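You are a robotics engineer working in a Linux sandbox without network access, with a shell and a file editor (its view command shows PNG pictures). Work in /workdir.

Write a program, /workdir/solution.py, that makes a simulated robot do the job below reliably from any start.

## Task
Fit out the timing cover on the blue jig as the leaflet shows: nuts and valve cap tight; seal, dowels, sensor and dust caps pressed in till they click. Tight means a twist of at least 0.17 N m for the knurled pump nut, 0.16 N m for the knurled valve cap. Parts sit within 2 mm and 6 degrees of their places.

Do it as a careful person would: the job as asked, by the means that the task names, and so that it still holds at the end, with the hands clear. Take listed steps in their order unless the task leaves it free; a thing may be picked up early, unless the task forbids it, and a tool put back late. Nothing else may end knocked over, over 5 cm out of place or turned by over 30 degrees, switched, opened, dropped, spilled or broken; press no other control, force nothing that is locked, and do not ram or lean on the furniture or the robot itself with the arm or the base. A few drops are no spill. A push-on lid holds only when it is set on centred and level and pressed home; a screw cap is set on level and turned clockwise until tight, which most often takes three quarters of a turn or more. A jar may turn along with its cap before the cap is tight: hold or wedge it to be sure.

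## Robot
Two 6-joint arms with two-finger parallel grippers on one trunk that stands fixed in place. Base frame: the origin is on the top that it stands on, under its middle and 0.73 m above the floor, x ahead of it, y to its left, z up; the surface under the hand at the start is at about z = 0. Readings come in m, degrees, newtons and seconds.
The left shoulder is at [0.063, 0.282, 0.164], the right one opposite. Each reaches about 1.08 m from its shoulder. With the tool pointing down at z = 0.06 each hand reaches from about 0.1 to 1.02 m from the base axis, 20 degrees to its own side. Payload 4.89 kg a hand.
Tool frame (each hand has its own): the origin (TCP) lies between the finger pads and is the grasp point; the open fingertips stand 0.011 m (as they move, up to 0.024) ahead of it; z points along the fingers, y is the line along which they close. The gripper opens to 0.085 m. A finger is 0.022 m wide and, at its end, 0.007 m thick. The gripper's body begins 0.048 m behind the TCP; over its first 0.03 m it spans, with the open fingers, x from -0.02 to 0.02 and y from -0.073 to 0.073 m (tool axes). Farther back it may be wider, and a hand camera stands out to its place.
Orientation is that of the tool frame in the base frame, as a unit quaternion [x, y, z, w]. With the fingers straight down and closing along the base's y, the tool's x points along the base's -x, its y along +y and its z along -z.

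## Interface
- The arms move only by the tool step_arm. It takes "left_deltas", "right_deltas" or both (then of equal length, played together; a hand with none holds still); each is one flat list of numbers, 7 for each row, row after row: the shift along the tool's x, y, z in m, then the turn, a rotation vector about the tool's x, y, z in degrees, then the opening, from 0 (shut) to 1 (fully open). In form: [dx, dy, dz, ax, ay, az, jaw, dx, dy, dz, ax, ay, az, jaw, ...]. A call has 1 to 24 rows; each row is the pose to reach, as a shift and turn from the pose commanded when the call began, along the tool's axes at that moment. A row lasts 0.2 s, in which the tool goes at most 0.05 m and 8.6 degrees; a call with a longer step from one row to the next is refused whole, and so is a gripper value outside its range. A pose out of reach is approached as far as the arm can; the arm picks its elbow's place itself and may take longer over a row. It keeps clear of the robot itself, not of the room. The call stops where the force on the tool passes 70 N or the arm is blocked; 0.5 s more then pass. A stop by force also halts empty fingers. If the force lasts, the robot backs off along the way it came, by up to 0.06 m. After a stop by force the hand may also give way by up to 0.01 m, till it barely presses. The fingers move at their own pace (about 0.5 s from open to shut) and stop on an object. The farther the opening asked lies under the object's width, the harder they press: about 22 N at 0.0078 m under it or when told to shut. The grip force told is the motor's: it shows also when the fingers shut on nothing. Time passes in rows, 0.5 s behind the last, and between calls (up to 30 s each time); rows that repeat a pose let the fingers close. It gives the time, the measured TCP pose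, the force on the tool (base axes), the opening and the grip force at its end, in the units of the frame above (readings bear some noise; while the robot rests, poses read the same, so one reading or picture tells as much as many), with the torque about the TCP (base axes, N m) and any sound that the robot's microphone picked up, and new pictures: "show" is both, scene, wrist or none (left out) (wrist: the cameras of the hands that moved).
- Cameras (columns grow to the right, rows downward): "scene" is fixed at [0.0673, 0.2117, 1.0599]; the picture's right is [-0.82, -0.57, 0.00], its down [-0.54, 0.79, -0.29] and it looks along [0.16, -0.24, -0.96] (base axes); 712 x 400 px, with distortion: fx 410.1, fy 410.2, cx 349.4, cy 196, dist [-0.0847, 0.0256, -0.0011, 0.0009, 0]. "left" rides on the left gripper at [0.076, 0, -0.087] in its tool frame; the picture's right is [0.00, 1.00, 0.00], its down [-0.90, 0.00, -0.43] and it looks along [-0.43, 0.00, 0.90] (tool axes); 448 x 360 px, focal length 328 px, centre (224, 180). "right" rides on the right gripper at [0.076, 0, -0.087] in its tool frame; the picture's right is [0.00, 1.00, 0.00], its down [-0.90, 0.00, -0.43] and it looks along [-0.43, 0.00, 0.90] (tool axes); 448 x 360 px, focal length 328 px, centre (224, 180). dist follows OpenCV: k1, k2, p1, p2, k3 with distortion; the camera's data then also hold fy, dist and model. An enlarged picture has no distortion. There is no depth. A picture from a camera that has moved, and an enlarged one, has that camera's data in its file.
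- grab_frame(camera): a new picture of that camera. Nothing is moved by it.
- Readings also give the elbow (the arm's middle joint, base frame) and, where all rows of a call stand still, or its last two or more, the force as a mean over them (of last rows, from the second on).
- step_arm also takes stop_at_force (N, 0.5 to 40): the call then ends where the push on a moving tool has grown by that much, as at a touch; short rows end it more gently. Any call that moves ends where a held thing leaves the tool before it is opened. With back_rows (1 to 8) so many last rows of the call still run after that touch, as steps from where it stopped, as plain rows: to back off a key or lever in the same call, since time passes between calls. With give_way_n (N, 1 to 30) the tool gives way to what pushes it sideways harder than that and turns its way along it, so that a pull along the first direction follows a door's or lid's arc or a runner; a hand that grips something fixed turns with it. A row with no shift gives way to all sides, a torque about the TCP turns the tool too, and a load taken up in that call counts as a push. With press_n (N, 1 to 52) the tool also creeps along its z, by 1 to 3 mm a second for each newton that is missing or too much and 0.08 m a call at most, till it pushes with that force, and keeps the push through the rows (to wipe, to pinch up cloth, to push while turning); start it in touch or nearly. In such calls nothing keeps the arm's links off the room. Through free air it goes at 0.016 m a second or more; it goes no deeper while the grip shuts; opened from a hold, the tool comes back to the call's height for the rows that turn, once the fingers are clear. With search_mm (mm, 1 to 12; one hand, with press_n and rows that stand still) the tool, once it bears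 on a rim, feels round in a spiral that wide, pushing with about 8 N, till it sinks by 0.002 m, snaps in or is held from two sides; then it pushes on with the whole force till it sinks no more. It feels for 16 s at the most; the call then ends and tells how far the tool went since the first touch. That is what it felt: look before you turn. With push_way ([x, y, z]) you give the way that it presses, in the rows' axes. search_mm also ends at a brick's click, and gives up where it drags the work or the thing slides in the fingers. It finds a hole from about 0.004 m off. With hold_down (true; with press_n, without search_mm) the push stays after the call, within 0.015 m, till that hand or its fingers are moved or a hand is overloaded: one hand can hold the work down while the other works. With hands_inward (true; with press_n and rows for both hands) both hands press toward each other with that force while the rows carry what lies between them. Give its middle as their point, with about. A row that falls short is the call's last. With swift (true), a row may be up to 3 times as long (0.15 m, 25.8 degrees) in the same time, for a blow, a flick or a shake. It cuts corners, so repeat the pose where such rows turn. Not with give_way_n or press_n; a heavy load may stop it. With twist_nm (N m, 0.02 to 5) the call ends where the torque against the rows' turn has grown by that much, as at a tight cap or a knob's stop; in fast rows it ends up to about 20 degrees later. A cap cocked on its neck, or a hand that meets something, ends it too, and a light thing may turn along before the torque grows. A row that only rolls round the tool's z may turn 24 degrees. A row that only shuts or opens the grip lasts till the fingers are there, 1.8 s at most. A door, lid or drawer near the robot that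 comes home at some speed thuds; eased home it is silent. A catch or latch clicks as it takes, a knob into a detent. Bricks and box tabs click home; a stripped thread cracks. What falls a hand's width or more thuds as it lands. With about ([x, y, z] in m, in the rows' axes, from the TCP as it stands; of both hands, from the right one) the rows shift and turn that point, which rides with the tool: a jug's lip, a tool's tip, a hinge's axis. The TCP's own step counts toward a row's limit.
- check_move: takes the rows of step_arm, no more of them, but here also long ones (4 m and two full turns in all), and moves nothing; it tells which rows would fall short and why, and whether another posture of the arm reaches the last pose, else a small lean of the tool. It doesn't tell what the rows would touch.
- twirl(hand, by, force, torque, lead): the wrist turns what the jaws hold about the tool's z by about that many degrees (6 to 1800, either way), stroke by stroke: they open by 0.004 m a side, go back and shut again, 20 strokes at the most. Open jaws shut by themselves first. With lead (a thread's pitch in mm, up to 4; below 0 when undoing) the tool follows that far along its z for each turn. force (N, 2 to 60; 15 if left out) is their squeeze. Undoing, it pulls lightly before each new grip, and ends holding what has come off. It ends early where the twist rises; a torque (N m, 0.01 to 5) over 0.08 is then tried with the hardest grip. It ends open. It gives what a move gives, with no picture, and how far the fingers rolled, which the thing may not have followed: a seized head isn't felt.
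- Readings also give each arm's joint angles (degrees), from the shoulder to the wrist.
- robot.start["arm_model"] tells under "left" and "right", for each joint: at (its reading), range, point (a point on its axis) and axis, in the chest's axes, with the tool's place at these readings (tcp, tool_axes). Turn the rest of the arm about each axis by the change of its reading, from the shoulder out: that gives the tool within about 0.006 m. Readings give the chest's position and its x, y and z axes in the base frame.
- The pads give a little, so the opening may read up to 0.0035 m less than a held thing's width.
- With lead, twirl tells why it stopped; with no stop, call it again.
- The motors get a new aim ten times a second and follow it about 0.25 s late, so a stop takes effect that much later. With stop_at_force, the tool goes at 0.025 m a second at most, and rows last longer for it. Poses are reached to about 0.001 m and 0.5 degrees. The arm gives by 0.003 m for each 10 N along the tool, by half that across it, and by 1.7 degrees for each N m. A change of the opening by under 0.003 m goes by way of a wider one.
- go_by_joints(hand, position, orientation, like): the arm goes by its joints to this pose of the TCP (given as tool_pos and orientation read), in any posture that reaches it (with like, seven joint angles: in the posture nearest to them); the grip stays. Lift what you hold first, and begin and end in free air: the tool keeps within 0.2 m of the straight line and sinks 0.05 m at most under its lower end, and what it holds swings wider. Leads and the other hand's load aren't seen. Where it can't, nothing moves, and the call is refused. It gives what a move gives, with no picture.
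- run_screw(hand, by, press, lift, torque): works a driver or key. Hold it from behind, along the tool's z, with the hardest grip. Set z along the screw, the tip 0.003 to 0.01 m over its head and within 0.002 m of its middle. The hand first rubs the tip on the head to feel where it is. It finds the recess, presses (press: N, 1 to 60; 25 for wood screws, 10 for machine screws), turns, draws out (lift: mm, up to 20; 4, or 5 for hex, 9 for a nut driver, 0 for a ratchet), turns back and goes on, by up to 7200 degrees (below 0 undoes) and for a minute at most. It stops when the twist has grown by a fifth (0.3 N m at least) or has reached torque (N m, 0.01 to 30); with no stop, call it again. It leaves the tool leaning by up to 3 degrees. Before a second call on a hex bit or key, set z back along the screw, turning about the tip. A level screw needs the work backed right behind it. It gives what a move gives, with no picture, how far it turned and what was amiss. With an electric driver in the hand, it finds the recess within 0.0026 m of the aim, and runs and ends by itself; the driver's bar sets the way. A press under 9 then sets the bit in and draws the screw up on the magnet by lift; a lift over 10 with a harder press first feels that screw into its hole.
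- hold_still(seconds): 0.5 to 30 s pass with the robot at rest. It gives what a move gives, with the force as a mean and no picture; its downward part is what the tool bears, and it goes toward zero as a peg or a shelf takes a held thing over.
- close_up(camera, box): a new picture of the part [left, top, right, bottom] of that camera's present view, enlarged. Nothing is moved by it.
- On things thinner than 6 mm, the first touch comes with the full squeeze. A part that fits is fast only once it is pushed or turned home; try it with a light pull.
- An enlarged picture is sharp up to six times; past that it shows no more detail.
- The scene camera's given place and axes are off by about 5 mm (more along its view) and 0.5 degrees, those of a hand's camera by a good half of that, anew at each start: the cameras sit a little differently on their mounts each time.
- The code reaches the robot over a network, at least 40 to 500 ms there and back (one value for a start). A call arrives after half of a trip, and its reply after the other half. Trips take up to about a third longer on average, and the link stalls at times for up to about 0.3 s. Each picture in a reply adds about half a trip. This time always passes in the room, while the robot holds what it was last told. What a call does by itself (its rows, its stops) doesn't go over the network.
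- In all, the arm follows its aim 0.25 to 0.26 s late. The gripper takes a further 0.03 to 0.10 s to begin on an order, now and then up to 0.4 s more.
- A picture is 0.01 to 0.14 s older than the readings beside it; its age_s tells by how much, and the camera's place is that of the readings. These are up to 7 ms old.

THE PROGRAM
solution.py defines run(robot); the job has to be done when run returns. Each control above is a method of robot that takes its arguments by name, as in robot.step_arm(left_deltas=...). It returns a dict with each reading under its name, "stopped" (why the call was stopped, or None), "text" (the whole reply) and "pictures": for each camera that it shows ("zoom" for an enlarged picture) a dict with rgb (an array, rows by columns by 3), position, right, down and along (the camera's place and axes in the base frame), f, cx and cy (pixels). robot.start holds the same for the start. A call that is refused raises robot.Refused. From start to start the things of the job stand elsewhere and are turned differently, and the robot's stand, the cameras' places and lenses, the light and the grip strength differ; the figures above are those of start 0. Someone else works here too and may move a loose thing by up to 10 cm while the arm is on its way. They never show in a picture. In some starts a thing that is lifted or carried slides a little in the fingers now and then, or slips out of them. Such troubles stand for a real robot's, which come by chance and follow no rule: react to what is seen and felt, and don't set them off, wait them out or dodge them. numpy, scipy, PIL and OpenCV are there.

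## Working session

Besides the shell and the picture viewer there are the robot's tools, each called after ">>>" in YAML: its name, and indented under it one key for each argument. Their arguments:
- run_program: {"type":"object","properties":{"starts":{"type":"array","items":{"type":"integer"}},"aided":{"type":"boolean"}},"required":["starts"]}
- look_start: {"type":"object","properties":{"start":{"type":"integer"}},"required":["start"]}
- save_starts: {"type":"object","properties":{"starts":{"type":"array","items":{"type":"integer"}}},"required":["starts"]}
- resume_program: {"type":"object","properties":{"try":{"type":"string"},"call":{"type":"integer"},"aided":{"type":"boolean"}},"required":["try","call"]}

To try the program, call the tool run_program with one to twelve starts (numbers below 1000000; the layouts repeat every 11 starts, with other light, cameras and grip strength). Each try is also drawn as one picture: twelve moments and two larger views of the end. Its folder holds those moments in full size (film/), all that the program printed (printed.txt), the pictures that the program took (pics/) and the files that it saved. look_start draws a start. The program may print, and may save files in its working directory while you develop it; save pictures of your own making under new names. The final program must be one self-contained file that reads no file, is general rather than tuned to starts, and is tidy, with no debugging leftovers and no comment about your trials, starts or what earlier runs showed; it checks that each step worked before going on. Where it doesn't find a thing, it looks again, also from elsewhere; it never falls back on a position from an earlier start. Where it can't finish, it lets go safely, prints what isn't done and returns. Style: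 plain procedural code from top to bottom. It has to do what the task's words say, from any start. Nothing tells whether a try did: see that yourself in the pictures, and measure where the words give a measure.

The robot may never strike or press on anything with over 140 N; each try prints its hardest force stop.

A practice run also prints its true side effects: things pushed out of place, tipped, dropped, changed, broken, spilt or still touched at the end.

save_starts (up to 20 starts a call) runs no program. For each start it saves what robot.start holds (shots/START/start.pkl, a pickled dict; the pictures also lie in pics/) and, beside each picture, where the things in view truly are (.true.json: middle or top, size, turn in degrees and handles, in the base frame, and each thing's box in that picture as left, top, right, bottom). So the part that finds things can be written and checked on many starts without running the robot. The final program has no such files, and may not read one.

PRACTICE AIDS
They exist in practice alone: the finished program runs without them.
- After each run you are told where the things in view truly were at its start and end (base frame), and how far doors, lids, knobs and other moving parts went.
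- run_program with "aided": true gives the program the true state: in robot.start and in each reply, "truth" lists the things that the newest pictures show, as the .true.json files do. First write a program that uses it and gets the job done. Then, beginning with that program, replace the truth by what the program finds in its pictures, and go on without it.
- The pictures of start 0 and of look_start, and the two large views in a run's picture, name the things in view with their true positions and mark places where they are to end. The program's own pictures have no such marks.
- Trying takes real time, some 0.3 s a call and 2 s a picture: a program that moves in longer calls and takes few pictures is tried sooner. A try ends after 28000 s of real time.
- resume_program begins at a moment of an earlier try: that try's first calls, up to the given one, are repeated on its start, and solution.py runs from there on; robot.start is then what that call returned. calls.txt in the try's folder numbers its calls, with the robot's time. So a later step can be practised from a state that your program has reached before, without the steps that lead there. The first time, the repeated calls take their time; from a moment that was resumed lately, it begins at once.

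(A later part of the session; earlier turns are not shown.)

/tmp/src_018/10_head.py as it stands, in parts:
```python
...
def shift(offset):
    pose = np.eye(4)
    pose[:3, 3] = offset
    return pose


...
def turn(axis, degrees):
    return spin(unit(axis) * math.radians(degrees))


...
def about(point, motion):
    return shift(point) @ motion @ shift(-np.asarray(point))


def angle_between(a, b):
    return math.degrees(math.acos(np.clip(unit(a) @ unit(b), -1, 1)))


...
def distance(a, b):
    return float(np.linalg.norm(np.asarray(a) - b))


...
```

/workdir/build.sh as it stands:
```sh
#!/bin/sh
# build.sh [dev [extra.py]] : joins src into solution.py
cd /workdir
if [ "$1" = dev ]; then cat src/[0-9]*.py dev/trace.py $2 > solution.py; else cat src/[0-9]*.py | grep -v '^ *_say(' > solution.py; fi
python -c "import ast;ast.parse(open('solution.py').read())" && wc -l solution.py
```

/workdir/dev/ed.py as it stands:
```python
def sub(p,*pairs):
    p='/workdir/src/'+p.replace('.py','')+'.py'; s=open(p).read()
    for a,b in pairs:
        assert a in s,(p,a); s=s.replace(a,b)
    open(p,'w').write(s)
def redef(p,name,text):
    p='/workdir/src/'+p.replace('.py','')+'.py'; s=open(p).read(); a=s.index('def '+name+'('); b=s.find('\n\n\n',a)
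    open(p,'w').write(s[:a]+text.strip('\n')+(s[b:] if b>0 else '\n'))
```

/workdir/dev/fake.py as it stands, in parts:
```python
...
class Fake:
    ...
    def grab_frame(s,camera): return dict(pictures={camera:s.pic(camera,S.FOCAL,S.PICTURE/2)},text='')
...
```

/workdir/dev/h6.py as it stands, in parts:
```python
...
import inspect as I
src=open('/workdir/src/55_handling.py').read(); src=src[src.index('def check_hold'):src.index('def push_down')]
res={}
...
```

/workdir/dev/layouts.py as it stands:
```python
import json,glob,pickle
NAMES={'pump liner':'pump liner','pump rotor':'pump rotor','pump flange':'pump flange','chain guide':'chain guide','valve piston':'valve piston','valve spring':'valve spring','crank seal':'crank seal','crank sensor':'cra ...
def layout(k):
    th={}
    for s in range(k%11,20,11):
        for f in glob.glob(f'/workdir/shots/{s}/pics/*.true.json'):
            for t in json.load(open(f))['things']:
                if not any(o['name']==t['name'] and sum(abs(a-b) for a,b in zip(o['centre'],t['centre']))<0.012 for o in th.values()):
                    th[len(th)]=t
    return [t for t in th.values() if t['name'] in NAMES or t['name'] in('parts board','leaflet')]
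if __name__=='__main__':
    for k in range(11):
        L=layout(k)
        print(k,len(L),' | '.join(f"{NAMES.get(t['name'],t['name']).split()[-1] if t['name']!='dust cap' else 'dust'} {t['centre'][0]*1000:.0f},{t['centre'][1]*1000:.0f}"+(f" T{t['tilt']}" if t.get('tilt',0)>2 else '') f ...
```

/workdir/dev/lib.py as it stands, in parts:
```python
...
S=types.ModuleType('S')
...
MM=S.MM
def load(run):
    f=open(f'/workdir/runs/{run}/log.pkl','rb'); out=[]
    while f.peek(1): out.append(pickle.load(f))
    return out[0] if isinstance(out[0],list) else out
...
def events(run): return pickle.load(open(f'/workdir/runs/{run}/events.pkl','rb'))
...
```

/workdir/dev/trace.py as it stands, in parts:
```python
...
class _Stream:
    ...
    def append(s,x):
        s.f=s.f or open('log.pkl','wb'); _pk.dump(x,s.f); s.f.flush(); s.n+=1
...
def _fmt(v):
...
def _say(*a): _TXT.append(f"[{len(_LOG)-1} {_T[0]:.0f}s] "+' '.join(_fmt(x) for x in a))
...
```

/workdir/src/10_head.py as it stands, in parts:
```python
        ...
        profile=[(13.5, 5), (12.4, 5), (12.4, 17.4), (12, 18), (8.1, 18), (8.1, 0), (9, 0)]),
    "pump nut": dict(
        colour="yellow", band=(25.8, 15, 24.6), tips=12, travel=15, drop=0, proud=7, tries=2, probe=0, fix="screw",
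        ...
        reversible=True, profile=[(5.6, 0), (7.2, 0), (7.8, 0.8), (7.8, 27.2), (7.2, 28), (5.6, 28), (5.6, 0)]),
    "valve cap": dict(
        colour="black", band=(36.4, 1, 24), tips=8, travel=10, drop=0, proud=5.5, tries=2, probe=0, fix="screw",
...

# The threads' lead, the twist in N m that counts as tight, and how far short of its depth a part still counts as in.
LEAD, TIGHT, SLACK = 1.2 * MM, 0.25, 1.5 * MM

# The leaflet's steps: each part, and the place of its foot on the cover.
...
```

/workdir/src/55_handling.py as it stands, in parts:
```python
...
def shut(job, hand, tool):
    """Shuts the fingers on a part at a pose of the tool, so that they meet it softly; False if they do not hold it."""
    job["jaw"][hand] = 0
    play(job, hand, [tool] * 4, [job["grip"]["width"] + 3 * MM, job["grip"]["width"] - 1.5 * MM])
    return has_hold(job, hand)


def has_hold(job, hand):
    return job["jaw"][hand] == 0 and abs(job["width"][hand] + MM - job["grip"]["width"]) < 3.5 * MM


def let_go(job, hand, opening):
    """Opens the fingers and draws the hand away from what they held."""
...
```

```bash
cd /workdir/dev; cat > n1.py <<'E'
"""n1.py RUN a b: strokes"""
from lib import *
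np.set_printoptions(precision=2,suppress=True,linewidth=200)
log=load(sys.argv[1])
def nut(r,h):
    p=np.array(r[h+'_tool_pos']); T=[t for t in r.get('truth') or [] if 'knurled' in t['name']]
    return min(T,key=lambda t:S.distance(t['centre'],p)) if T else dict(yaw=np.nan,centre=[0,0,0])
for rng in sys.argv[2:]:
  a,b=map(int,rng.split('-'))
  for i in range(a,min(b,len(log))):
    n,k,r,_=log[i]
    if 'twist_nm' in k:
        h='left' if 'left_deltas' in k else 'right'; q=log[i-1][2]; o=log[i-2][2]
        print(i,f"ask {k['twist_nm']:.2f} rows {len(k[h+'_deltas'])//7} open",np.array(o.get(h+'_torque',[0]*3))[2],'before',np.array(q[h+'_torque']),'after',np.array(r[h+'_torque']),np.round(r[h+'_contact_force'],0),'grip',r[h+'_grasp_force'],'yaw',nut(q,h)['yaw'],nut(r,h)['yaw'],'z',nut(r,h)['centre'][2],(r['stopped'] or '')[:18])
  print()
E
python n1.py 019_start400 314-372 520-540 590-656 820-888; python n1.py 019_start408 320-365 386-440
```

```text
314 ask 0.25 rows 20 open -0.02 before [-0.03 -0.01  0.  ] after [ 0.08 -0.01  0.01] [ 1.  2. -1.] grip 22.0 yaw 23.0 -127.0 z 0.067 
317 ask 0.25 rows 20 open 0.02 before [ 0.09  0.   -0.07] after [ 0.02 -0.04 -0.02] [ 2. -1.  0.] grip 23.4 yaw -127.0 85.0 z 0.066 
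320 ask 0.25 rows 20 open -0.01 before [ 0.   -0.01 -0.02] after [ 0.03 -0.01  0.02] [ 0. -2.  3.] grip 22.6 yaw 85.0 -66.0 z 0.066 
323 ask 0.26 rows 20 open 0.03 before [-0.06  0.02  0.01] after [0.03 0.04 0.  ] [0. 1. 3.] grip 22.7 yaw -68.0 142.0 z 0.065 
326 ask 0.25 rows 20 open 0.02 before [-0.06 -0.03 -0.02] after [0.   0.07 0.02] [ 0. -2.  2.] grip 22.1 yaw 143.0 -5.0 z 0.065 
329 ask 0.25 rows 20 open -0.01 before [ 0.02 -0.02  0.  ] after [ 0.03 -0.06  0.01] [ 0.  1. -0.] grip 23.2 yaw -5.0 -156.0 z 0.065 
332 ask 0.25 rows 20 open 0.03 before [ 0.01  0.   -0.01] after [ 0.06 -0.03  0.02] [ 0. -1.  0.] grip 22.6 yaw -156.0 54.0 z 0.064 
335 ask 0.25 rows 20 open 0.0 before [-0.01  0.02  0.  ] after [-0.01  0.01 -0.02] [1. 1. 3.] grip 22.3 yaw 54.0 -93.0 z 0.064 
338 ask 0.26 rows 20 open 0.01 before [-0.01  0.05  0.01] after [0.   0.02 0.02] [-3. -1.  0.] grip 22.8 yaw -93.0 117.0 z 0.063 
341 ask 0.32 rows 20 open -0.02 before [0.   0.01 0.07] after [0.03 0.   0.01] [-3. -2.  1.] grip 23.1 yaw 117.0 -36.0 z 0.063 
344 ask 0.26 rows 20 open -0.02 before [-0.01  0.01  0.01] after [-0.03 -0.08  0.02] [ 0. -1.  3.] grip 22.7 yaw -36.0 179.0 z 0.062 
347 ask 0.28 rows 20 open 0.01 before [-0.04  0.01  0.03] after [ 0.05 -0.02 -0.03] [-1.  0.  1.] grip 23.0 yaw 179.0 29.0 z 0.062 
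350 ask 0.28 rows 20 open -0.01 before [-0.08  0.06  0.03] after [ 0.1   0.   -0.01] [-1. -1.  3.] grip 22.5 yaw 29.0 -126.0 z 0.062 
353 ask 0.25 rows 20 open 0.01 before [ 0.    0.01 -0.03] after [0.05 0.   0.01] [ 0.  4. -0.] grip 22.8 yaw -126.0 85.0 z 0.061 
356 ask 0.26 rows 20 open -0.01 before [ 0.01 -0.07  0.01] after [-0.01  0.11 -0.01] [-0.  1.  3.] grip 22.4 yaw 85.0 -4.0 z 0.061 
359 ask 0.30 rows 20 open -0.02 before [-0.08  0.01  0.05] after [ 0.05  0.05 -0.01] [ 0. -0. -0.] grip 22.6 yaw -4.0 -5.0 z 0.061 
362 ask 0.25 rows 20 open 0.0 before [-0.12  0.09  0.  ] after [-0.02  0.01  0.03] [1. 1. 4.] grip 22.8 yaw -5.0 -6.0 z 0.061 
365 ask 0.27 rows 20 open 0.01 before [-0.12 -0.01  0.02] after [-0.02 -0.08  0.04] [ 1. -0.  3.] grip 22.5 yaw -6.0 -6.0 z 0.061 
368 ask 0.32 rows 20 open 0.01 before [-0.08 -0.06  0.07] after [-0.02 -0.03  0.08] [-1.  0.  4.] grip 21.9 yaw -6.0 -7.0 z 0.061 
371 ask 0.34 rows 20 open 0.0 before [ 0.12 -0.09  0.09] after [0.02 0.05 0.04] [ 1. -1.  1.] grip 22.9 yaw -7.0 -8.0 z 0.061 

521 ask 0.25 rows 20 open 0.01 before [-0.04  0.02 -0.05] after [ 0.05 -0.04  0.16] [-1. -1.  2.] grip 22.8 yaw -21.0 -21.0 z 0.061 stopped in row 2 (
524 ask 0.35 rows 20 open 0.02 before [-0.16  0.1   0.1 ] after [0.04 0.01 0.04] [-3. -2.  3.] grip 22.7 yaw -21.0 -21.0 z 0.061 
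527 ask 0.40 rows 20 open 0.03 before [ 0.   -0.22  0.19] after [0.04 0.1  0.16] [ 1. -1.  2.] grip 23.3 yaw -21.0 -22.0 z 0.061 
530 ask 0.36 rows 20 open -0.01 before [-0.08 -0.12  0.11] after [0.09 0.09 0.22] [-1. -0. -0.] grip 22.8 yaw -22.0 -22.0 z 0.061 
533 ask 0.34 rows 20 open 0.03 before [-0.06  0.17  0.09] after [-0.01  0.11  0.2 ] [-4.  2.  2.] grip 23.1 yaw -22.0 -22.0 z 0.061 
536 ask 0.33 rows 20 open 0.01 before [ 0.14 -0.13  0.08] after [ 0.09 -0.15  0.25] [ 0. -0.  1.] grip 22.1 yaw -22.0 -22.0 z 0.061 stopped in row 2 (
539 ask 0.25 rows 20 open 0.0 before [ 0.09 -0.02 -0.04] after [ 0.12 -0.06  0.02] [-4. -2.  4.] grip 22.4 yaw -22.0 -22.0 z 0.061 stopped in row 3 (

592 ask 0.27 rows 20 open 0.03 before [ 0.01 -0.01  0.02] after [ 0.    0.   -0.03] [-0. -1. -0.] grip 21.9 yaw 81.0 -69.0 z 0.066 
595 ask 0.25 rows 20 open 0.02 before [ 0.07 -0.01  0.  ] after [0.02 0.05 0.05] [4. 0. 1.] grip 22.9 yaw -68.0 142.0 z 0.066 
598 ask 0.27 rows 20 open 0.01 before [-0.02  0.01  0.02] after [0.03 0.01 0.04] [1. 0. 0.] grip 22.6 yaw 142.0 -8.0 z 0.065 
601 ask 0.25 rows 20 open 0.01 before [ 0.01  0.04 -0.04] after [ 0.   -0.04 -0.01] [ 0.  1. -0.] grip 21.7 yaw -8.0 -158.0 z 0.065 
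604 ask 0.25 rows 20 open 0.02 before [-0.05  0.   -0.02] after [0.18 0.   0.02] [ 3. -1.  1.] grip 23.3 yaw -158.0 52.0 z 0.065 
607 ask 0.27 rows 20 open 0.0 before [ 0.01 -0.01  0.02] after [ 0.02 -0.05 -0.01] [ 2.  0. -0.] grip 23.4 yaw 52.0 -97.0 z 0.064 
610 ask 0.27 rows 20 open 0.03 before [-0.03  0.01  0.02] after [0.   0.02 0.01] [-4.  0.  1.] grip 21.9 yaw -97.0 112.0 z 0.064 
613 ask 0.25 rows 20 open -0.02 before [-0.02  0.03 -0.01] after [ 0.   -0.02 -0.01] [-4.  0.  2.] grip 23.2 yaw 112.0 -38.0 z 0.063 
616 ask 0.25 rows 20 open 0.02 before [ 0.04  0.   -0.01] after [ 0.03  0.   -0.02] [-0. -1.  0.] grip 22.7 yaw -38.0 172.0 z 0.063 
619 ask 0.25 rows 20 open -0.01 before [-0.04  0.    0.  ] after [-0.03  0.01 -0.03] [-1.  0. -1.] grip 21.7 yaw 172.0 22.0 z 0.062 
622 ask 0.28 rows 20 open -0.03 before [-0.05  0.    0.03] after [ 0.   -0.04  0.03] [ 0. -0.  0.] grip 23.1 yaw 23.0 -127.0 z 0.062 
625 ask 0.25 rows 20 open 0.02 before [ 0.01  0.01 -0.04] after [ 0.    0.   -0.03] [0. 1. 0.] grip 22.0 yaw -127.0 84.0 z 0.062 
628 ask 0.29 rows 20 open 0.03 before [0.02 0.01 0.04] after [0.   0.02 0.02] [-1.  4. -0.] grip 21.9 yaw 84.0 -66.0 z 0.061 
631 ask 0.25 rows 20 open 0.01 before [0.07 0.   0.  ] after [ 0.06 -0.03 -0.23] [ 1. -1.  0.] grip 23.0 yaw -67.0 -151.0 z 0.061 stopped in row 12 
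634 ask 0.38 rows 20 open 0.03 before [-0.1  -0.01  0.13] after [-0.04  0.    0.07] [-0. -0.  0.] grip 22.7 yaw -150.0 -152.0 z 0.061 
637 ask 0.37 rows 20 open -0.02 before [-0.12  0.08  0.12] after [0.05 0.03 0.16] [-2.  2. -1.] grip 22.7 yaw -152.0 -155.0 z 0.061 
640 ask 0.35 rows 20 open -0.02 before [-0.06  0.09  0.1 ] after [ 0.07 -0.03  0.09] [ 1.  0. -0.] grip 22.8 yaw -155.0 -156.0 z 0.061 
643 ask 0.37 rows 20 open 0.02 before [-0.17  0.08  0.12] after [0.02 0.01 0.21] [0. 1. 0.] grip 23.5 yaw -156.0 -160.0 z 0.061 
646 ask 0.25 rows 20 open 0.01 before [ 0.03  0.01 -0.06] after [ 0.02 -0.12  0.08] [0. 0. 1.] grip 22.9 yaw -160.0 -160.0 z 0.061 stopped in row 2 (
649 ask 0.25 rows 20 open 0.03 before [-0.05 -0.05 -0.06] after [-0.07 -0.07 -0.07] [-0.  0.  1.] grip 22.9 yaw -160.0 -160.0 z 0.061 stopped in row 3 (


321 ask 0.25 rows 20 open 0.02 before [-0.05  0.02  0.  ] after [ 0.01 -0.01  0.  ] [ 0. -0.  1.] grip 21.8 yaw -47.0 178.0 z 0.066 
324 ask 0.26 rows 20 open 0.02 before [ 0.01 -0.03  0.01] after [-0.02  0.03  0.03] [ 5. -3.  0.] grip 18.8 yaw 178.0 41.0 z 0.065 
327 ask 0.25 rows 20 open 0.02 before [-0.04 -0.01 -0.01] after [0.   0.08 0.02] [ 5. -2.  2.] grip 21.9 yaw 41.0 -93.0 z 0.065 
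330 ask 0.25 rows 20 open 0.0 before [-0.02  0.   -0.01] after [ 0.01 -0.02  0.02] [ 1. -1. -0.] grip 22.0 yaw -93.0 133.0 z 0.065 
333 ask 0.26 rows 20 open 0.04 before [-0.01  0.    0.01] after [ 0.   -0.03 -0.03] [ 0. -0. -1.] grip 22.2 yaw 133.0 -3.0 z 0.064 
336 ask 0.25 rows 20 open 0.0 before [ 0.    0.02 -0.01] after [0.03 0.01 0.01] [ 4. -2.  3.] grip 22.2 yaw -2.0 -138.0 z 0.064 
339 ask 0.26 rows 20 open 0.02 before [-0.04  0.    0.01] after [-0.03  0.01 -0.01] [-1.  0. -0.] grip 21.7 yaw -138.0 87.0 z 0.064 
342 ask 0.26 rows 20 open -0.01 before [0.02 0.   0.01] after [-0.02 -0.01  0.  ] [ 1.  0. -0.] grip 21.6 yaw 87.0 -47.0 z 0.063 
345 ask 0.27 rows 20 open 0.03 before [0.   0.03 0.02] after [0.04 0.01 0.03] [ 2. -4.  0.] grip 21.7 yaw -47.0 165.0 z 0.063 
348 ask 0.26 rows 20 open -0.02 before [-0.01  0.02  0.01] after [0.04 0.   0.02] [ 1. -4. -1.] grip 21.5 yaw 165.0 14.0 z 0.062 
351 ask 0.25 rows 20 open 0.01 before [-0.02  0.   -0.01] after [-0.01  0.   -0.01] [-3.  3. -0.] grip 21.4 yaw 13.0 -137.0 z 0.062 
354 ask 0.25 rows 20 open -0.02 before [ 0.01  0.   -0.04] after [ 0.04 -0.04  0.  ] [ 0.  1. -3.] grip 21.6 yaw -137.0 88.0 z 0.062 
357 ask 0.25 rows 20 open -0.03 before [ 0.03 -0.01  0.  ] after [ 0.04 -0.02  0.01] [-1. -5. -1.] grip 21.3 yaw 88.0 -48.0 z 0.061 
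360 ask 0.25 rows 20 open 0.0 before [ 0.    0.03 -0.03] after [ 0.03  0.02 -0.15] [-1.  2. -0.] grip 17.8 yaw -48.0 -153.0 z 0.061 stopped in row 17 
363 ask 0.27 rows 20 open 0.01 before [ 0.05 -0.03  0.02] after [-0.08  0.04  0.07] [-2. -2. -0.] grip 22.7 yaw -153.0 -154.0 z 0.061 

399 ask 0.34 rows 20 open -0.04 before [0.02 0.07 0.09] after [-0.01  0.05  0.11] [ 1. -3.  1.] grip 22.1 yaw -161.0 -161.0 z 0.061 
402 ask 0.32 rows 20 open -0.02 before [0.02 0.   0.07] after [-0.03 -0.05  0.09] [ 2.  0. -3.] grip 21.3 yaw -161.0 -162.0 z 0.061 
405 ask 0.40 rows 20 open -0.02 before [ 0.06 -0.09  0.17] after [-0.01  0.07  0.1 ] [-1. -1.  3.] grip 21.5 yaw -162.0 -162.0 z 0.061 
408 ask 0.36 rows 20 open 0.0 before [ 0.06 -0.03  0.11] after [ 0.02 -0.06  0.12] [ 1.  0. -0.] grip 22.0 yaw -162.0 -163.0 z 0.061 
411 ask 0.38 rows 20 open -0.07 before [-0.01 -0.11  0.13] after [-0.05  0.05  0.12] [-1. -4. -0.] grip 21.9 yaw -163.0 -163.0 z 0.061 
414 ask 0.36 rows 20 open -0.01 before [0.04 0.06 0.11] after [ 0.04 -0.1   0.05] [ 3.  1. -2.] grip 21.8 yaw -163.0 -164.0 z 0.061 
417 ask 0.37 rows 20 open 0.01 before [-0.02  0.    0.12] after [ 0.   -0.02  0.09] [ 2. -1. -0.] grip 22.1 yaw -164.0 -164.0 z 0.061 
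420 ask 0.37 rows 20 open 0.03 before [-0.02  0.    0.12] after [ 0.04 -0.03  0.14] [ 3. -3.  1.] grip 21.7 yaw -164.0 -165.0 z 0.061 
423 ask 0.40 rows 20 open 0.02 before [0.04 0.01 0.15] after [-0.03  0.05  0.13] [-2. -2. -0.] grip 21.7 yaw -165.0 -165.0 z 0.061 
426 ask 0.40 rows 20 open 0.02 before [-0.02 -0.02  0.16] after [ 0.   -0.12  0.11] [ 4.  2. -4.] grip 21.7 yaw -165.0 -166.0 z 0.061 
429 ask 0.40 rows 20 open 0.01 before [ 0.01 -0.04  0.16] after [-0.04  0.02  0.2 ] [-2.  2.  0.] grip 21.6 yaw -166.0 -166.0 z 0.061 
432 ask 0.27 rows 20 open 0.01 before [-0.03  0.02  0.02] after [-0.02  0.09  0.12] [-1.  0.  2.] grip 22.4 yaw -166.0 -166.0 z 0.061 stopped in row 2 (
435 ask 0.33 rows 20 open -0.02 before [ 0.1  -0.1   0.08] after [ 0.02 -0.01  0.01] [ 1.  0. -0.] grip 22.0 yaw -166.0 -166.0 z 0.061 
438 ask 0.25 rows 20 open 0.01 before [ 0.08 -0.01 -0.04] after [0.04 0.1  0.14] [-3. -0.  6.] grip 21.7 yaw -167.0 -167.0 z 0.061 stopped in row 2 (
```

```bash
cd /workdir/dev; cat > n2.py <<'E'
"""collects strokes"""
from lib import *
import gc
def nut(r,h):
    p=np.array(r[h+'_tool_pos']); T=[t for t in r.get('truth') or [] if 'knurled' in t['name']]
    return min(T,key=lambda t:S.distance(t['centre'],p)) if T else dict(yaw=np.nan,centre=[0,0,0],name='?')
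for run in sys.argv[1:]:
    log=load(run); out=[]
    for i,(n,k,r,_) in enumerate(log):
        if 'twist_nm' in k:
            h='left' if 'left_deltas' in k else 'right'; q=log[i-1][2]; rows=np.reshape(k[h+'_deltas'],(-1,7))
            R=lambda r:S.Rotation.from_quat(r[h+'_orientation']); a,b=nut(q,h),nut(r,h)
            out.append(dict(run=run,i=i,name=b['name'],at=tuple(np.round(b['centre'][:2],2)),ask=k['twist_nm'],pace=np.linalg.norm(rows[0,3:6]),b=q[h+'_torque'][2],a=r[h+'_torque'][2],w0=q[h+'_gripper_width'],w1=r[h+'_gripper_width'],grip=q[h+'_grasp_force'],
                turned=np.degrees((R(r)*R(q).inv()).magnitude()),nut=(a['yaw']-b['yaw']+30)%360-30,stop='torque' in (r['stopped'] or ''),lean=S.angle_between(R(r).as_matrix()[:,2],-S.Z),
                ph0=(np.degrees(np.arctan2(*R(q).as_matrix()[1::-1,1]))-a['yaw']),ph1=(np.degrees(np.arctan2(*R(r).as_matrix()[1::-1,1]))-b['yaw']),F0=q[h+'_contact_force'],F1=r[h+'_contact_force']))
    pickle.dump(out,open(f'/tmp/strokes_{run}.pkl','wb')); del log; gc.collect()
E
for r in $(ls ../runs | grep -E '^01[2349]_'); do [ -f ../runs/$r/log.pkl ] && echo $r; done | xargs -P2 -n4 python n2.py
cat > n3.py <<'E'
from lib import *
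import collections
O=sum((pickle.load(open(f,'rb')) for f in sorted(glob.glob('/tmp/strokes_*.pkl'))),[])
G=collections.defaultdict(list)
for o in O: G[o['run'][9:],o['name'][8:],o['at'][0]].append(o)
for nm in ('pump nut','valve cap'):
    T=[o for o in O if nm in o['name'] and o['nut']<12]
    print(nm,len(T))
    for lo,hi in zip([-1,.1,.15,.18,.21,.24,.27,.3,.35,.4,.5],[.1,.15,.18,.21,.24,.27,.3,.35,.4,.5,2]):
        print(f'  need {lo}-{hi}',*[f"{'slow' if s else 'fast'} lean{'>' if l else '<'}10: {sum(o['stop'] for o in Q)}/{len(Q)}".ljust(22) for s in (1,0) for l in (0,1) for Q in [[o for o in T if lo<=o['b']+o['ask']<hi and (o['pace']<2)==s and (o['lean']>10)==l]]])
for k,v in G.items():
    f=next((j for j,o in enumerate(v) if o['stop'] or o['turned']-o['nut']>25),len(v)-1)
    print(k[0],k[1][-3:],f"g{np.median([o['grip'] for o in v]):.0f} L{v[0]['lean']:.0f} n{f}+{len(v)-f}",*[f"[{o['b']:.2f} {'S' if o['stop'] else '-'} {o['turned']-o['nut']:.0f} {o['a']:.2f}]".replace('0.','.') for o in v[f:f+3]],'crept',sum(o['nut'] for o in v[f+1:]))
E
python n3.py
```

```text
pump nut 164
  need -1-0.1 slow lean<10: 0/0      slow lean>10: 1/1      fast lean<10: 0/0      fast lean>10: 1/1     
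  need 0.1-0.15 slow lean<10: 2/2      slow lean>10: 1/1      fast lean<10: 0/0      fast lean>10: 2/2     
  need 0.15-0.18 slow lean<10: 2/2      slow lean>10: 0/0      fast lean<10: 0/0      fast lean>10: 0/0     
  need 0.18-0.21 slow lean<10: 6/6      slow lean>10: 2/2      fast lean<10: 1/1      fast lean>10: 1/1     
  need 0.21-0.24 slow lean<10: 7/7      slow lean>10: 1/1      fast lean<10: 1/1      fast lean>10: 0/0     
  need 0.24-0.27 slow lean<10: 6/7      slow lean>10: 4/4      fast lean<10: 3/3      fast lean>10: 1/3     
  need 0.27-0.3 slow lean<10: 11/13    slow lean>10: 2/2      fast lean<10: 4/4      fast lean>10: 1/5     
  need 0.3-0.35 slow lean<10: 7/10     slow lean>10: 0/1      fast lean<10: 2/3      fast lean>10: 0/3     
  need 0.35-0.4 slow lean<10: 2/3      slow lean>10: 0/1      fast lean<10: 3/5      fast lean>10: 1/11    
  need 0.4-0.5 slow lean<10: 4/8      slow lean>10: 2/5      fast lean<10: 0/8      fast lean>10: 1/17    
  need 0.5-2 slow lean<10: 0/1      slow lean>10: 0/1      fast lean<10: 0/6      fast lean>10: 0/12    
valve cap 28
  need -1-0.1 slow lean<10: 0/0      slow lean>10: 0/0      fast lean<10: 0/0      fast lean>10: 0/0     
  need 0.1-0.15 slow lean<10: 0/0      slow lean>10: 0/0      fast lean<10: 0/0      fast lean>10: 0/0     
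  need 0.15-0.18 slow lean<10: 0/0      slow lean>10: 0/0      fast lean<10: 0/0      fast lean>10: 0/0     
  need 0.18-0.21 slow lean<10: 0/0      slow lean>10: 0/0      fast lean<10: 0/0      fast lean>10: 0/0     
  need 0.21-0.24 slow lean<10: 4/4      slow lean>10: 0/0      fast lean<10: 0/0      fast lean>10: 0/0     
  need 0.24-0.27 slow lean<10: 5/5      slow lean>10: 2/2      fast lean<10: 0/0      fast lean>10: 0/0     
  need 0.27-0.3 slow lean<10: 8/8      slow lean>10: 6/6      fast lean<10: 0/0      fast lean>10: 0/0     
  need 0.3-0.35 slow lean<10: 2/2      slow lean>10: 0/0      fast lean<10: 0/0      fast lean>10: 0/0     
  need 0.35-0.4 slow lean<10: 0/0      slow lean>10: 1/1      fast lean<10: 0/0      fast lean>10: 0/0     
  need 0.4-0.5 slow lean<10: 0/0      slow lean>10: 0/0      fast lean<10: 0/0      fast lean>10: 0/0     
  need 0.5-2 slow lean<10: 0/0      slow lean>10: 0/0      fast lean<10: 0/0      fast lean>10: 0/0     
33 nut g21 L0 n14+2 [-.01 S 25 -.16] [.08 S 23 -.11] crept 1.0
33 nut g21 L0 n15+2 [.07 S -0 .04] [-.03 S 5 -.12] crept 1.0
33 cap g21 L0 n7+2 [-.02 S -2 -.23] [.00 S 1 -.23] crept 0.0
38 nut g40 L0 n14+2 [-.02 S 13 -.11] [.15 S 0 -.09] crept 4.0
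38 nut g40 L0 n14+2 [-.05 S 14 -.07] [-.02 S 3 -.08] crept 4.0
38 cap g40 L0 n7+2 [.01 S 0 -.26] [-.02 S 0 -.22] crept 1.0
41 nut g25 L0 n14+2 [-.03 S 0 -.14] [-.04 S 9 -.12] crept 1.0
41 nut g25 L0 n14+2 [.01 S 30 -.19] [.00 S 12 -.13] crept 0.0
41 cap g25 L15 n7+2 [-.02 S -0 -.22] [.02 S 0 -.11] crept 1.0
34 nut g36 L45 n14+2 [-.06 S 8 -.21] [.17 S 2 -.09] crept -1.0
34 nut g36 L0 n14+2 [.02 S 0 -.06] [.17 S -1 .04] crept 1.0
34 cap g36 L15 n14+2 [-.01 S 0 -.22] [.01 S 1 -.15] crept 0.0
35 nut g38 L0 n14+2 [.03 S -2 -.09] [.01 S 23 -.16] crept 0.0
35 nut g38 L0 n14+2 [.02 S 1 -.25] [-.03 S 21 -.17] crept 0.0
35 cap g38 L30 n8+2 [.02 S 2 -.09] [.02 S 1 -.15] crept 0.0
36 nut g43 L0 n14+2 [.01 S 0 -.22] [.07 S 22 -.19] crept 2.0
37 nut g30 L30 n15+4 [.03 S 15 -.28] [.08 - 29 .11] [.12 S 32 .00] crept 8.0
39 nut g30 L0 n14+4 [-.01 S -0 -.18] [.07 - 24 .06] [-.01 S -2 -.23] crept 9.0
39 nut g30 L0 n14+2 [.00 S 1 -.13] [.01 S -0 .02] crept 3.0
39 cap g30 L0 n7+2 [.02 S 0 -.28] [-.03 S -0 -.31] crept 1.0
40 nut g26 L0 n14+6 [.03 S -0 -.13] [.04 - 30 .14] [.04 S 30 -.25] crept 6.0
40 nut g26 L15 n15+2 [.03 S -1 -.26] [.01 S 22 -.08] crept 0.0
40 cap g26 L30 n7+2 [.01 S 3 -.18] [.04 S 0 -.09] crept 1.0
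42 nut g24 L0 n14+2 [-.03 S 15 -.17] [-.03 S 6 -.17] crept 0.0
42 nut g25 L0 n14+2 [-.03 S 14 -.21] [.02 S 19 -.13] crept 0.0
42 cap g24 L1 n0+1 [.01 - -0 .00] crept 0
43 nut g30 L15 n14+2 [.04 S 16 -.24] [-.05 S 15 -.09] crept 1.0
43 nut g30 L15 n14+2 [-.01 S 1 -.16] [.00 S 0 -.12] crept 1.0
43 cap g30 L0 n7+2 [-.02 S 0 -.20] [.03 S 0 -.23] crept 1.0
52 nut g39 L0 n14+2 [.04 S 15 -.17] [-.05 S 8 -.15] crept 0.0
52 nut g39 L0 n14+2 [-.01 S 14 -.18] [.09 S 0 -.17] crept 1.0
52 cap g39 L15 n7+2 [-.02 S -0 -.26] [.03 S 0 -.21] crept 1.0
44 nut g44 L0 n14+2 [-.02 S -2 -.07] [.11 S -0 .01] crept 5.0
44 nut g45 L0 n14+2 [-.01 S -1 -.09] [.04 S 23 -.06] crept 2.0
44 cap g43 L0 n7+2 [-.01 S -0 -.18] [-.02 S -0 -.18] crept 1.0
45 nut g30 L0 n14+2 [.01 S -1 -.10] [.02 S 23 -.21] crept 0.0
45 nut g30 L0 n14+2 [-.01 S 15 -.20] [-.07 S 5 -.14] crept 0.0
45 cap g29 L15 n14+2 [.01 S 0 -.24] [.01 S -1 -.08] crept 2.0
46 nut g32 L0 n14+2 [.01 S 0 -.19] [-.01 S -2 .08] crept 3.0
46 nut g31 L0 n14+2 [.01 S -1 -.13] [-.09 S 21 -.21] crept 0.0
46 cap g31 L0 n7+2 [.01 S -1 -.25] [-.01 S 0 -.18] crept 1.0
47 nut g33 L0 n14+6 [.01 S -1 -.10] [.09 - 28 .08] [.01 S 3 -.12] crept 7.0
47 nut g34 L0 n14+2 [.00 S -2 -.05] [.08 S 22 -.16] crept 5.0
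47 cap g34 L0 n7+2 [-.01 S 1 -.32] [.00 S 0 -.20] crept 1.0
48 nut g34 L30 n16+3 [.15 - 139 .37] [-.17 S 3 -.01] [-.11 S 3 -.16] crept 0.0
48 nut g34 L0 n14+2 [.01 S 15 -.20] [-.03 S 18 .01] crept 4.0
48 cap g33 L0 n7+2 [.02 S 0 -.19] [.01 S 0 -.22] crept 1.0
49 nut g27 L0 n14+2 [.04 S -1 -.21] [.01 S 1 -.20] crept 0.0
49 nut g26 L0 n15+2 [.01 S 27 -.22] [-.12 S 14 -.19] crept -1.0
49 cap g26 L0 n7+2 [-.02 S -0 -.21] [.01 S 0 -.18] crept 1.0
50 nut g39 L0 n14+2 [.04 S -2 -.07] [-.07 S 1 -.17] crept 0.0
50 nut g40 L30 n14+2 [.02 S 4 .00] [.02 S 18 -.10] crept 0.0
50 cap g40 L0 n7+2 [-.01 S -0 -.23] [.02 S 0 -.15] crept 1.0
51 nut g28 L0 n14+2 [-.04 S 15 -.21] [.03 S 2 -.03] crept 1.0
51 nut g28 L0 n14+2 [.01 S -1 -.02] [.05 S 22 .03] crept 0.0
51 cap g27 L0 n7+2 [.03 S 1 -.21] [.00 S 0 -.20] crept 1.0
53 nut g21 L0 n14+2 [.00 S 30 -.16] [.03 S 26 -.11] crept 0.0
53 nut g21 L0 n14+2 [-.02 S 15 -.19] [.01 S 19 -.07] crept 1.0
53 cap g20 L0 n7+2 [-.05 S -2 -.08] [.01 S -0 -.26] crept 1.0
54 nut g28 L15 n14+5 [.00 S 15 -.20] [.11 - 26 .00] [.17 - 144 .17] crept 10.0
54 nut g28 L15 n14+2 [-.01 S 13 -.18] [-.07 S 18 -.09] crept 0.0
54 cap g27 L0 n7+2 [.01 S -0 -.30] [.02 S 1 -.17] crept 1.0
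58 nut g42 L0 n14+2 [.02 S 16 -.25] [-.12 S 5 -.16] crept 0.0
58 nut g42 L0 n14+2 [-.03 S 0 -.15] [.02 S -2 -.02] crept 3.0
58 cap g42 L0 n7+2 [.06 S 2 -.19] [-.02 S 1 -.21] crept 0.0
400 nut g23 L30 n14+54 [.01 - 61 -.01] [.05 - 149 -.01] [.00 - 149 .03] crept 18.0
400 nut g23 L0 n14+7 [.00 S -1 -.23] [.13 - 28 .07] [.12 - 147 .16] crept 10.0
400 cap g22 L0 n7+2 [.00 S 0 -.26] [.02 S 0 -.18] crept 1.0
401 nut g43 L0 n15+2 [.00 S 0 -.28] [.03 S -0 -.15] crept 2.0
401 nut g42 L0 n14+2 [.00 S -4 .05] [-.09 S 16 -.18] crept 0.0
401 cap g41 L0 n7+2 [.00 S -0 -.19] [.02 S 0 -.24] crept 1.0
402 nut g42 L0 n14+2 [-.02 S -2 -.08] [.02 S -1 -.04] crept 2.0
402 nut g40 L0 n14+2 [.03 S 14 -.24] [-.06 S 8 -.21] crept 0.0
402 cap g41 L0 n7+2 [-.03 S 0 -.24] [.03 S 0 -.11] crept 2.0
403 nut g41 L0 n14+2 [-.01 S 13 -.09] [.01 S 7 -.17] crept 0.0
403 nut g42 L15 n14+2 [.02 S 12 -.18] [.00 S 6 -.05] crept 1.0
403 cap g41 L15 n7+2 [-.06 S -0 -.22] [-.01 S -0 -.29] crept 1.0
404 nut g26 L0 n14+4 [.00 S -0 -.21] [.06 - 25 .06] [.05 S -2 -.20] crept 8.0
404 nut g26 L0 n15+2 [-.01 S 0 -.20] [-.02 S -1 -.02] crept 2.0
404 cap g25 L15 n7+2 [.00 S 0 -.29] [.05 S 0 -.10] crept 6.0
405 nut g24 L0 n15+2 [-.01 S 29 -.19] [.02 S 23 -.09] crept 1.0
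405 nut g25 L0 n14+3 [.00 - 28 .14] [.01 S 15 -.21] [.01 S 24 -.12] crept 7.0
405 cap g25 L0 n7+2 [-.01 S 2 -.26] [.03 S 2 -.04] crept 3.0
406 nut g29 L15 n14+4 [-.03 S -1 -.19] [.10 - 21 .19] [-.11 S 6 .05] crept 10.0
406 nut g28 L15 n14+2 [-.03 S 16 -.20] [.02 S 12 -.18] crept 1.0
406 cap g28 L0 n7+2 [.04 S 0 -.24] [.00 S -0 -.24] crept 1.0
408 nut g22 L0 n15+26 [-.03 S 16 -.15] [.02 - 29 .07] [.00 S 36 .04] crept 13.0
408 nut g21 L0 n15+2 [-.04 S 15 -.17] [-.01 S 22 -.10] crept 1.0
408 cap g22 L15 n16+2 [-.02 S 0 -.29] [.01 S 0 -.15] crept 1.0
```

```bash
cd /workdir/dev; grep -l -i "torque\|load" x*.py; cat x5.py | head -50; ls ../runs/015_*/ | head -40; grep -h "twist_nm" ../runs/019_start401/trace.txt | grep stopped | head -2
```

```text
x2.py
x4.py

# practice only: lets each part fall once, to exercise the recovery
def _dev(robot):
    global pick_up
    rng=np.random.default_rng(int(np.asarray(robot.start['pictures']['scene']['rgb']).sum()))
    groups=[(0,),(1,),(2,),(3,),(4,),(10,11),(12,),(13,14)]
    chosen=[STEPS[k] for k in (7,)+sum((groups[g] for g in sorted(rng.choice(8,4,replace=False))),())]
    STEPS[:]=chosen+[s for s in STEPS if s not in chosen]
    real,done=pick_up,set()
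    def pick_up(job,part,plan):
        ok=real(job,part,plan); name,hand=part['name'],plan['hand']
        if ok and name not in done and 'seat' in plan['puts'][0]:
            done.add(name); tool=job['tool'][hand]; flat=name in('crank seal','chain guide','pump liner','pump flange')
            share=rng.uniform(.2,.85) if flat or rng.random()<.35 else 0
            at=shift(share*(plan['puts'][0]['tool']-tool)[:3,3]*(1,1,0))@tool
            for _ in range(12):
                a=rng.uniform(0,6.3); goal=over(job,hand,about(at[:3,3],turn((np.cos(a),np.sin(a),0),rng.uniform(0,12) if flat else rng.uniform(30,45)))@at)
                if travel(job,hand,goal): break
            set_jaw(job,hand,plan['grip']['width']+.02); play(job,hand,[job['tool'][hand]]*5); set_jaw(job,hand,0); _say('DROPPED',name,job['tool'][hand]); put_down(job,plan); return False
        return ok
    job=new_job(robot)
    if get_to_know(job):
        for step in chosen: fit_step(job,*step)
    for hand in HANDS: park(job,hand)
_LIMIT=1900
../runs/015_start100/:
pics
printed.txt
solution.py

../runs/015_start101/:
pics
printed.txt
solution.py

../runs/015_start103/:
pics
printed.txt
solution.py

../runs/015_start104/:
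calls.txt
events.pkl
film
film.png
log.pkl
pics
printed.txt
solution.py
trace.txt

../runs/015_start105/:
pics
printed.txt
solution.py

../runs/015_start107/:
pics
printed.txt
solution.py

../runs/015_start108/:
calls.txt
events.pkl
film
[383 756s]    step_arm {'twist_nm': np.float64(0.25)} [396.1, -238.2, 83.1] F [2.0, 1.4, 0.2] Tz -0.2800 w 0.0230 stopped in row 5 (right hand): the torque grew by the amount asked; the commanded pose is now the measured one
[386 761s]    step_arm {'twist_nm': np.float64(0.28)} [396.5, -237.8, 83.3] F [0.4, -0.2, -0.3] Tz -0.1500 w 0.0245 stopped in row 3 (right hand): the torque grew by the amount asked; the commanded pose is now the measured one
```

```bash
cd /workdir/dev; cat x2.py x4.py; grep -l "def _dev\|_probe\|TIGHTNESS" ../runs/*/solution.py | tr '\n' ' '; grep -ih "tight\|ramp\|probe" ../runs/01[1-3]_*/trace.txt | cut -c1-420 | head -24
```

```text
def _dev(robot):
    job=new_job(robot); get_to_know(job)
    for name,place,_ in STEPS:
        _say('=====',name)
        part=find(job,name)
        plans=[p for p in plans_for(job,part,place) if 'drop' in p['put']] if part else []
        if not plans: continue
        plan=plans[0]; hand=plan['hand']; put=plan['put']
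        if not pick_up(job,part,plan): continue
        short=set_in(job,hand,put)
        if short<.02:
            if PARTS[name]['fix']=='press':
                for k in range(14):
                    r=play(job,hand,[shift((short-1.5*MM*(k+1))*Z)@put['tool']]); _say('push',(job['felt'][hand]-put['tool'])[2,3]*1000,np.array(r[hand+'_contact_force']))
                    if r[hand+'_contact_force'][2]>45: break
                creep(job,hand,job['felt'][hand],force=40)
            if PARTS[name]['fix']=='screw':
                for k in range(2):
                    r=call(job,'twirl',hand=hand,by=1800,force=20,torque=.25,lead=1.5); _say((job['felt'][hand]-put['tool'])[:3,3]*1000)
                job['tool'][hand]=job['felt'][hand]
        let_go(job,hand,put['opening'])
        seat=seat_of(job,hand,place); views=[]; job['jaw'][hand]=FULL_WIDTH; spot=middle_of(name,seat)
        for k in range(2): views+=filter(None,[look_at(job,hand,moved(seat,shape_of(name)['height']*Z),shape_of(name)['radius']+14*MM,views)])
        p=locate(name,views,job['fixed'],spot,8*MM,fine=True,upright=True); _say('seen',p,(p['pose']-seat)[:3,3]*1000)
        job['fitted'].append(dict(name=name,pose=seat)); chart(job)

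_screw=screw_home
def screw_home(job,hand,name,put):
    ok=_screw(job,hand,name,put)
    if ok and abs(job['station'][1,3]-0.007)<0.01 and len(job['fitted'])!=5:
        out=[]
        for k in range(24):
            t=job['tool'][hand]; step=1.5 if k<12 else 4
            r=play(job,hand,[about(put['seat'][:3,3],turn(Z,-step))@t]*3,show='wrist' if k%3==0 else 'none')
            yaw=[x['yaw'] if 'yaw' in x else x.get('turn') for x in r.get('truth') or [] if distance(x['centre'][:2],put['seat'][:2,3])<.004 and 'knurled' in x['name']] if k%3==0 else ''
            out.append(f"{r[hand+'_torque'][2]:.2f}{yaw}{r.get('heard','')}")
        _say('note','TORQUE',*out)
    return ok
../runs/008_start22/solution.py ../runs/009_start24/solution.py ../runs/009_start28/solution.py ../runs/009_start30/solution.py ../runs/010_start23/solution.py ../runs/011_start23/solution.py ../runs/011_start24/solution.py ../runs/011_start30/solution.py ../runs/015_start100/solution.py ../runs/015_start101/solution.py ../runs/015_start103/solution.py ../runs/015_start104/solution.py ../runs/015_start105/solution.py ../runs/015_start107/solution.py ../runs/015_start108/solution.py ../runs/015_start109/solution.py ../runs/015_start99/solution.py ../runs/016_start110/solution.py ../runs/016_start111/solution.py ../runs/016_start112/solution.py ../runs/016_start115/solution.py ../runs/016_start116/solution.py ../runs/016_start118/solution.py ../runs/016_start120/solution.py ../runs/018_start302/solution.py ../runs/018_start303/solution.py ../runs/018_start304/solution.py ../runs/018_start305/solution.py ../runs/018_start307/solution.py ../runs/018_start308/solution.py ../runs/018_start309/solution.py ../runs/018_start310/solution.py [307 506s] tight? [0.0400, -0.0400, -0.1400]
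[394 720s] tight? [0.0200, 0.0000, -0.1200]
[368 637s] tight? [-0.0700, -0.0900, -0.1700]
[459 852s] tight? [-0.0100, 0.0300, -0.1300]
[581 1107s] tight? [0.0300, 0.0000, -0.2300]
```

```bash
cd /workdir/dev; grep -H "TORQUE" ../runs/01*/trace.txt | cut -c1-420; grep -n "twist_nm" ../runs/019_start400/calls.txt | sed -n '13,16p' | cut -c1-200;  sed -n '352,358p' ../runs/019_start400/calls.txt | cut -c1-150; grep "twist_nm" ../runs/019_start400/trace.txt | tail -3 | cut -c1-100;  grep -h "twirl" ../runs/009_start24/trace.txt | cut -c1-520 | head -6
```

```text
../runs/013_start39/trace.txt:[479 996s] note TORQUE 0.28[65.0] 0.21 0.25 0.28[62.0] 0.31 0.20 0.26[61.0] 0.20 0.19 0.14[60.0] 0.15 0.17 0.14[60.0] 0.13 0.08 -0.02[60.0] -0.06 0.26 0.15[56.0] 0.41 0.34 0.29[49.0] 0.27 0.32
../runs/013_start39/trace.txt:[627 1292s] note TORQUE 0.22[116.0] 0.27 0.29 0.21[112.0] 0.25 0.40 0.57[110.0] 0.59 0.64 0.59[110.0] 0.74 0.55 0.43[110.0] 0.41 0.29 0.24[110.0] 0.43 0.57 0.68[110.0] 0.64 0.44 0.60[110.0] 0.60 0.55
../runs/013_start52/trace.txt:[543 900s] note TORQUE 0.11[-21.0] 0.23 0.20 0.22[-25.0] 0.23 0.26 0.32[-29.0] 0.28 0.28 0.41[-32.0] 0.32 0.29 0.45[-38.0] 0.43 0.41 0.39[-40.0] 0.27 0.28 0.19[-40.0] 0.17 0.05 0.02[-40.0] 0.00 0.32
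../runs/013_start52/trace.txt:[778 1406s] note TORQUE 0.26[36.0] 0.27 0.70 0.72[35.0] 0.76 0.78 0.69[35.0] 0.66 0.57 0.59[35.0] 0.55 0.51 0.37[35.0] 0.38 0.49 0.58[35.0] 0.77 0.74 0.60[35.0] 0.75 0.68 0.64[35.0] 0.49 0.39
352 681.1 s step_arm
353 685.7 s step_arm
354 691.3 s step_arm
355 693.1 s step_arm
356 698.1 s step_arm
357 703.9 s step_arm
358 705.5 s step_arm
[813 2105s]    step_arm {'twist_nm': np.float64(0.25)} [219.3, -122.8, 76.0] F [-0.8, 3.8, -0.2] Tz 
[816 2114s]    step_arm {'twist_nm': np.float64(0.25)} [219.0, -123.1, 76.2] F [-0.5, 1.0, 0.4] Tz -
[819 2119s]    step_arm {'twist_nm': np.float64(0.27)} [218.9, -123.1, 76.5] F [-0.5, 0.6, 0.5] Tz -
[335 481s]    twirl {'hand': 'right', 'by': 1800, 'force': 20, 'torque': 0.25, 'lead': 1.5} [0.3188, -0.2011, 0.0973] F [-0.2, -0.6, -0.3] Tz -0.0100 w 0.0351 fingers rolled: 1200.0 | strokes: 7
[336 549s]    twirl {'hand': 'right', 'by': 1800, 'force': 20, 'torque': 0.25, 'lead': 1.5} [0.3191, -0.2009, 0.0946] F [0.3, 0.3, -0.2] Tz 0.0100 w 0.0351 fingers rolled: 1080.0 | strokes: 7
```

```bash
cd /workdir/dev; python - <<'E'
from ed import *
sub('10_head',('''# The threads' lead, the twist in N m that counts as tight, and how far short of its depth a part still counts as in.
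LEAD, TIGHT, SLACK = 1.2 * MM, 0.25, 1.5 * MM
''','''# The threads' lead, and how far short of its depth a part still counts as in.
LEAD, SLACK = 1.2 * MM, 1.5 * MM

# The twist in N m that counts as tight, and that at which tightening ends if the fingers can give as much.
TIGHT, FIRM = 0.2, 0.35
'''))
redef('55_handling','screw_home','''def nip_up(job, hand, put):
    """Turns a part on in small steps till it is firm or the fingers slide round it; gives the most twist that it bore.

    A stop by twist would not do for this, as the hand springs back from it and may take the part along.
    """
    start, twist = job["tool"][hand], 0.0
    for angle in range(2, min(put["stroke"], 50) + 1, 2):
        play(job, hand, [about(put["seat"][:3, 3], turn(Z, -angle)) @ start])
        twist = max(twist, job["load"][hand][5])
        if twist > FIRM:
            break
    _say("note nip", angle, twist)
    return twist


def screw_home(job, hand, put):
    """Turns a part clockwise on its thread, stroke by stroke, and nips it up; False if it does not get tight."""
    start, pace = shift((job["felt"][hand] - put["tool"])[2, 3] * Z) @ put["tool"], 7.5
    for _ in range(3600 // put["stroke"]):
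        if not has_hold(job, hand):
            break
        stroke = [shift(-LEAD * angle / 360 * Z) @ about(put["seat"][:3, 3], turn(Z, -angle)) @ start
                  for angle in np.arange(pace, put["stroke"] + 1, pace)]
        stopped = play(job, hand, stroke, twist_nm=max(TIGHT - job["load"][hand][5], 0.06))["stopped"]
        done = angle_between(start[:3, 1], job["tool"][hand][:3, 1])
        start = shift(max(-LEAD * done / 360, (put["tool"] - start)[2, 3]) * Z) @ start
        job["jaw"][hand] = put["opening"]
        play(job, hand, [job["tool"][hand]] * 2 + stroke[:int(done / pace)][::-1] + [start] * 2)
        if shut(job, hand, start) and "torque" in (stopped or "") and nip_up(job, hand, put) > TIGHT:
            return True
    return False
''')
E
cat > mk7.py <<'E'
"""mk7.py RUN k : harness resuming at the k-th screw_home -> x7.py"""
from lib import *
import base64,zlib
e=[e for e in events(sys.argv[1]) if e[0]=='screw_home'][int(sys.argv[2])]
open('x7.py','w').write(f'''
import base64,zlib
def _dev(robot):
    job,(hand,put)=_pk.loads(zlib.decompress(base64.b64decode({base64.b64encode(zlib.compress(pickle.dumps((e[3],e[4]))))!r})))
    job['robot']=robot; _JOB['job']=job; print('start',_fmt(job['felt'][hand]),robot.start[hand+'_tool_pos'])
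    global play
    real,out=play,[]
    def play(job,hand,poses,*a,**k):
        r=real(job,hand,poses,*a,**k)
        yaw=[x['yaw'] for x in r.get('truth') or [] if distance(x['centre'][:2],put['seat'][:2,3])<.004 and 'knurled' in x['name']] or [np.nan]
        if len(poses)==1 or k: out.append(f"{{'S' if r['stopped'] else '-' if k else ''}}{{r[hand+'_torque'][2]:.2f}}@{{yaw[0]:.0f}}{{r.get('heard','')}}".replace('0.','.'))
        return r
    robot.grab_frame(camera=hand)
    print(screw_home(job,hand,put),*out); out.clear()
    for way,n in {sys.argv[3]}:
        for k in range(n): play(job,hand,[about(put['seat'][:3,3],turn(Z,way))@job['tool'][hand]])
        print('THEN',way,*out); out.clear()
    let_go(job,hand,put['opening'])
'''); print('call',e[1]-1)
E
python mk7.py 019_start401 0 "((2,32),(-2,50))"; cd ..; ./build.sh dev dev/x7.py; head -3 runs/019_start401/calls.txt
```

```text
call 337
2228 solution.py
1 0.3 s check_move
2 2.8 s step_arm
3 3.1 s check_move
```

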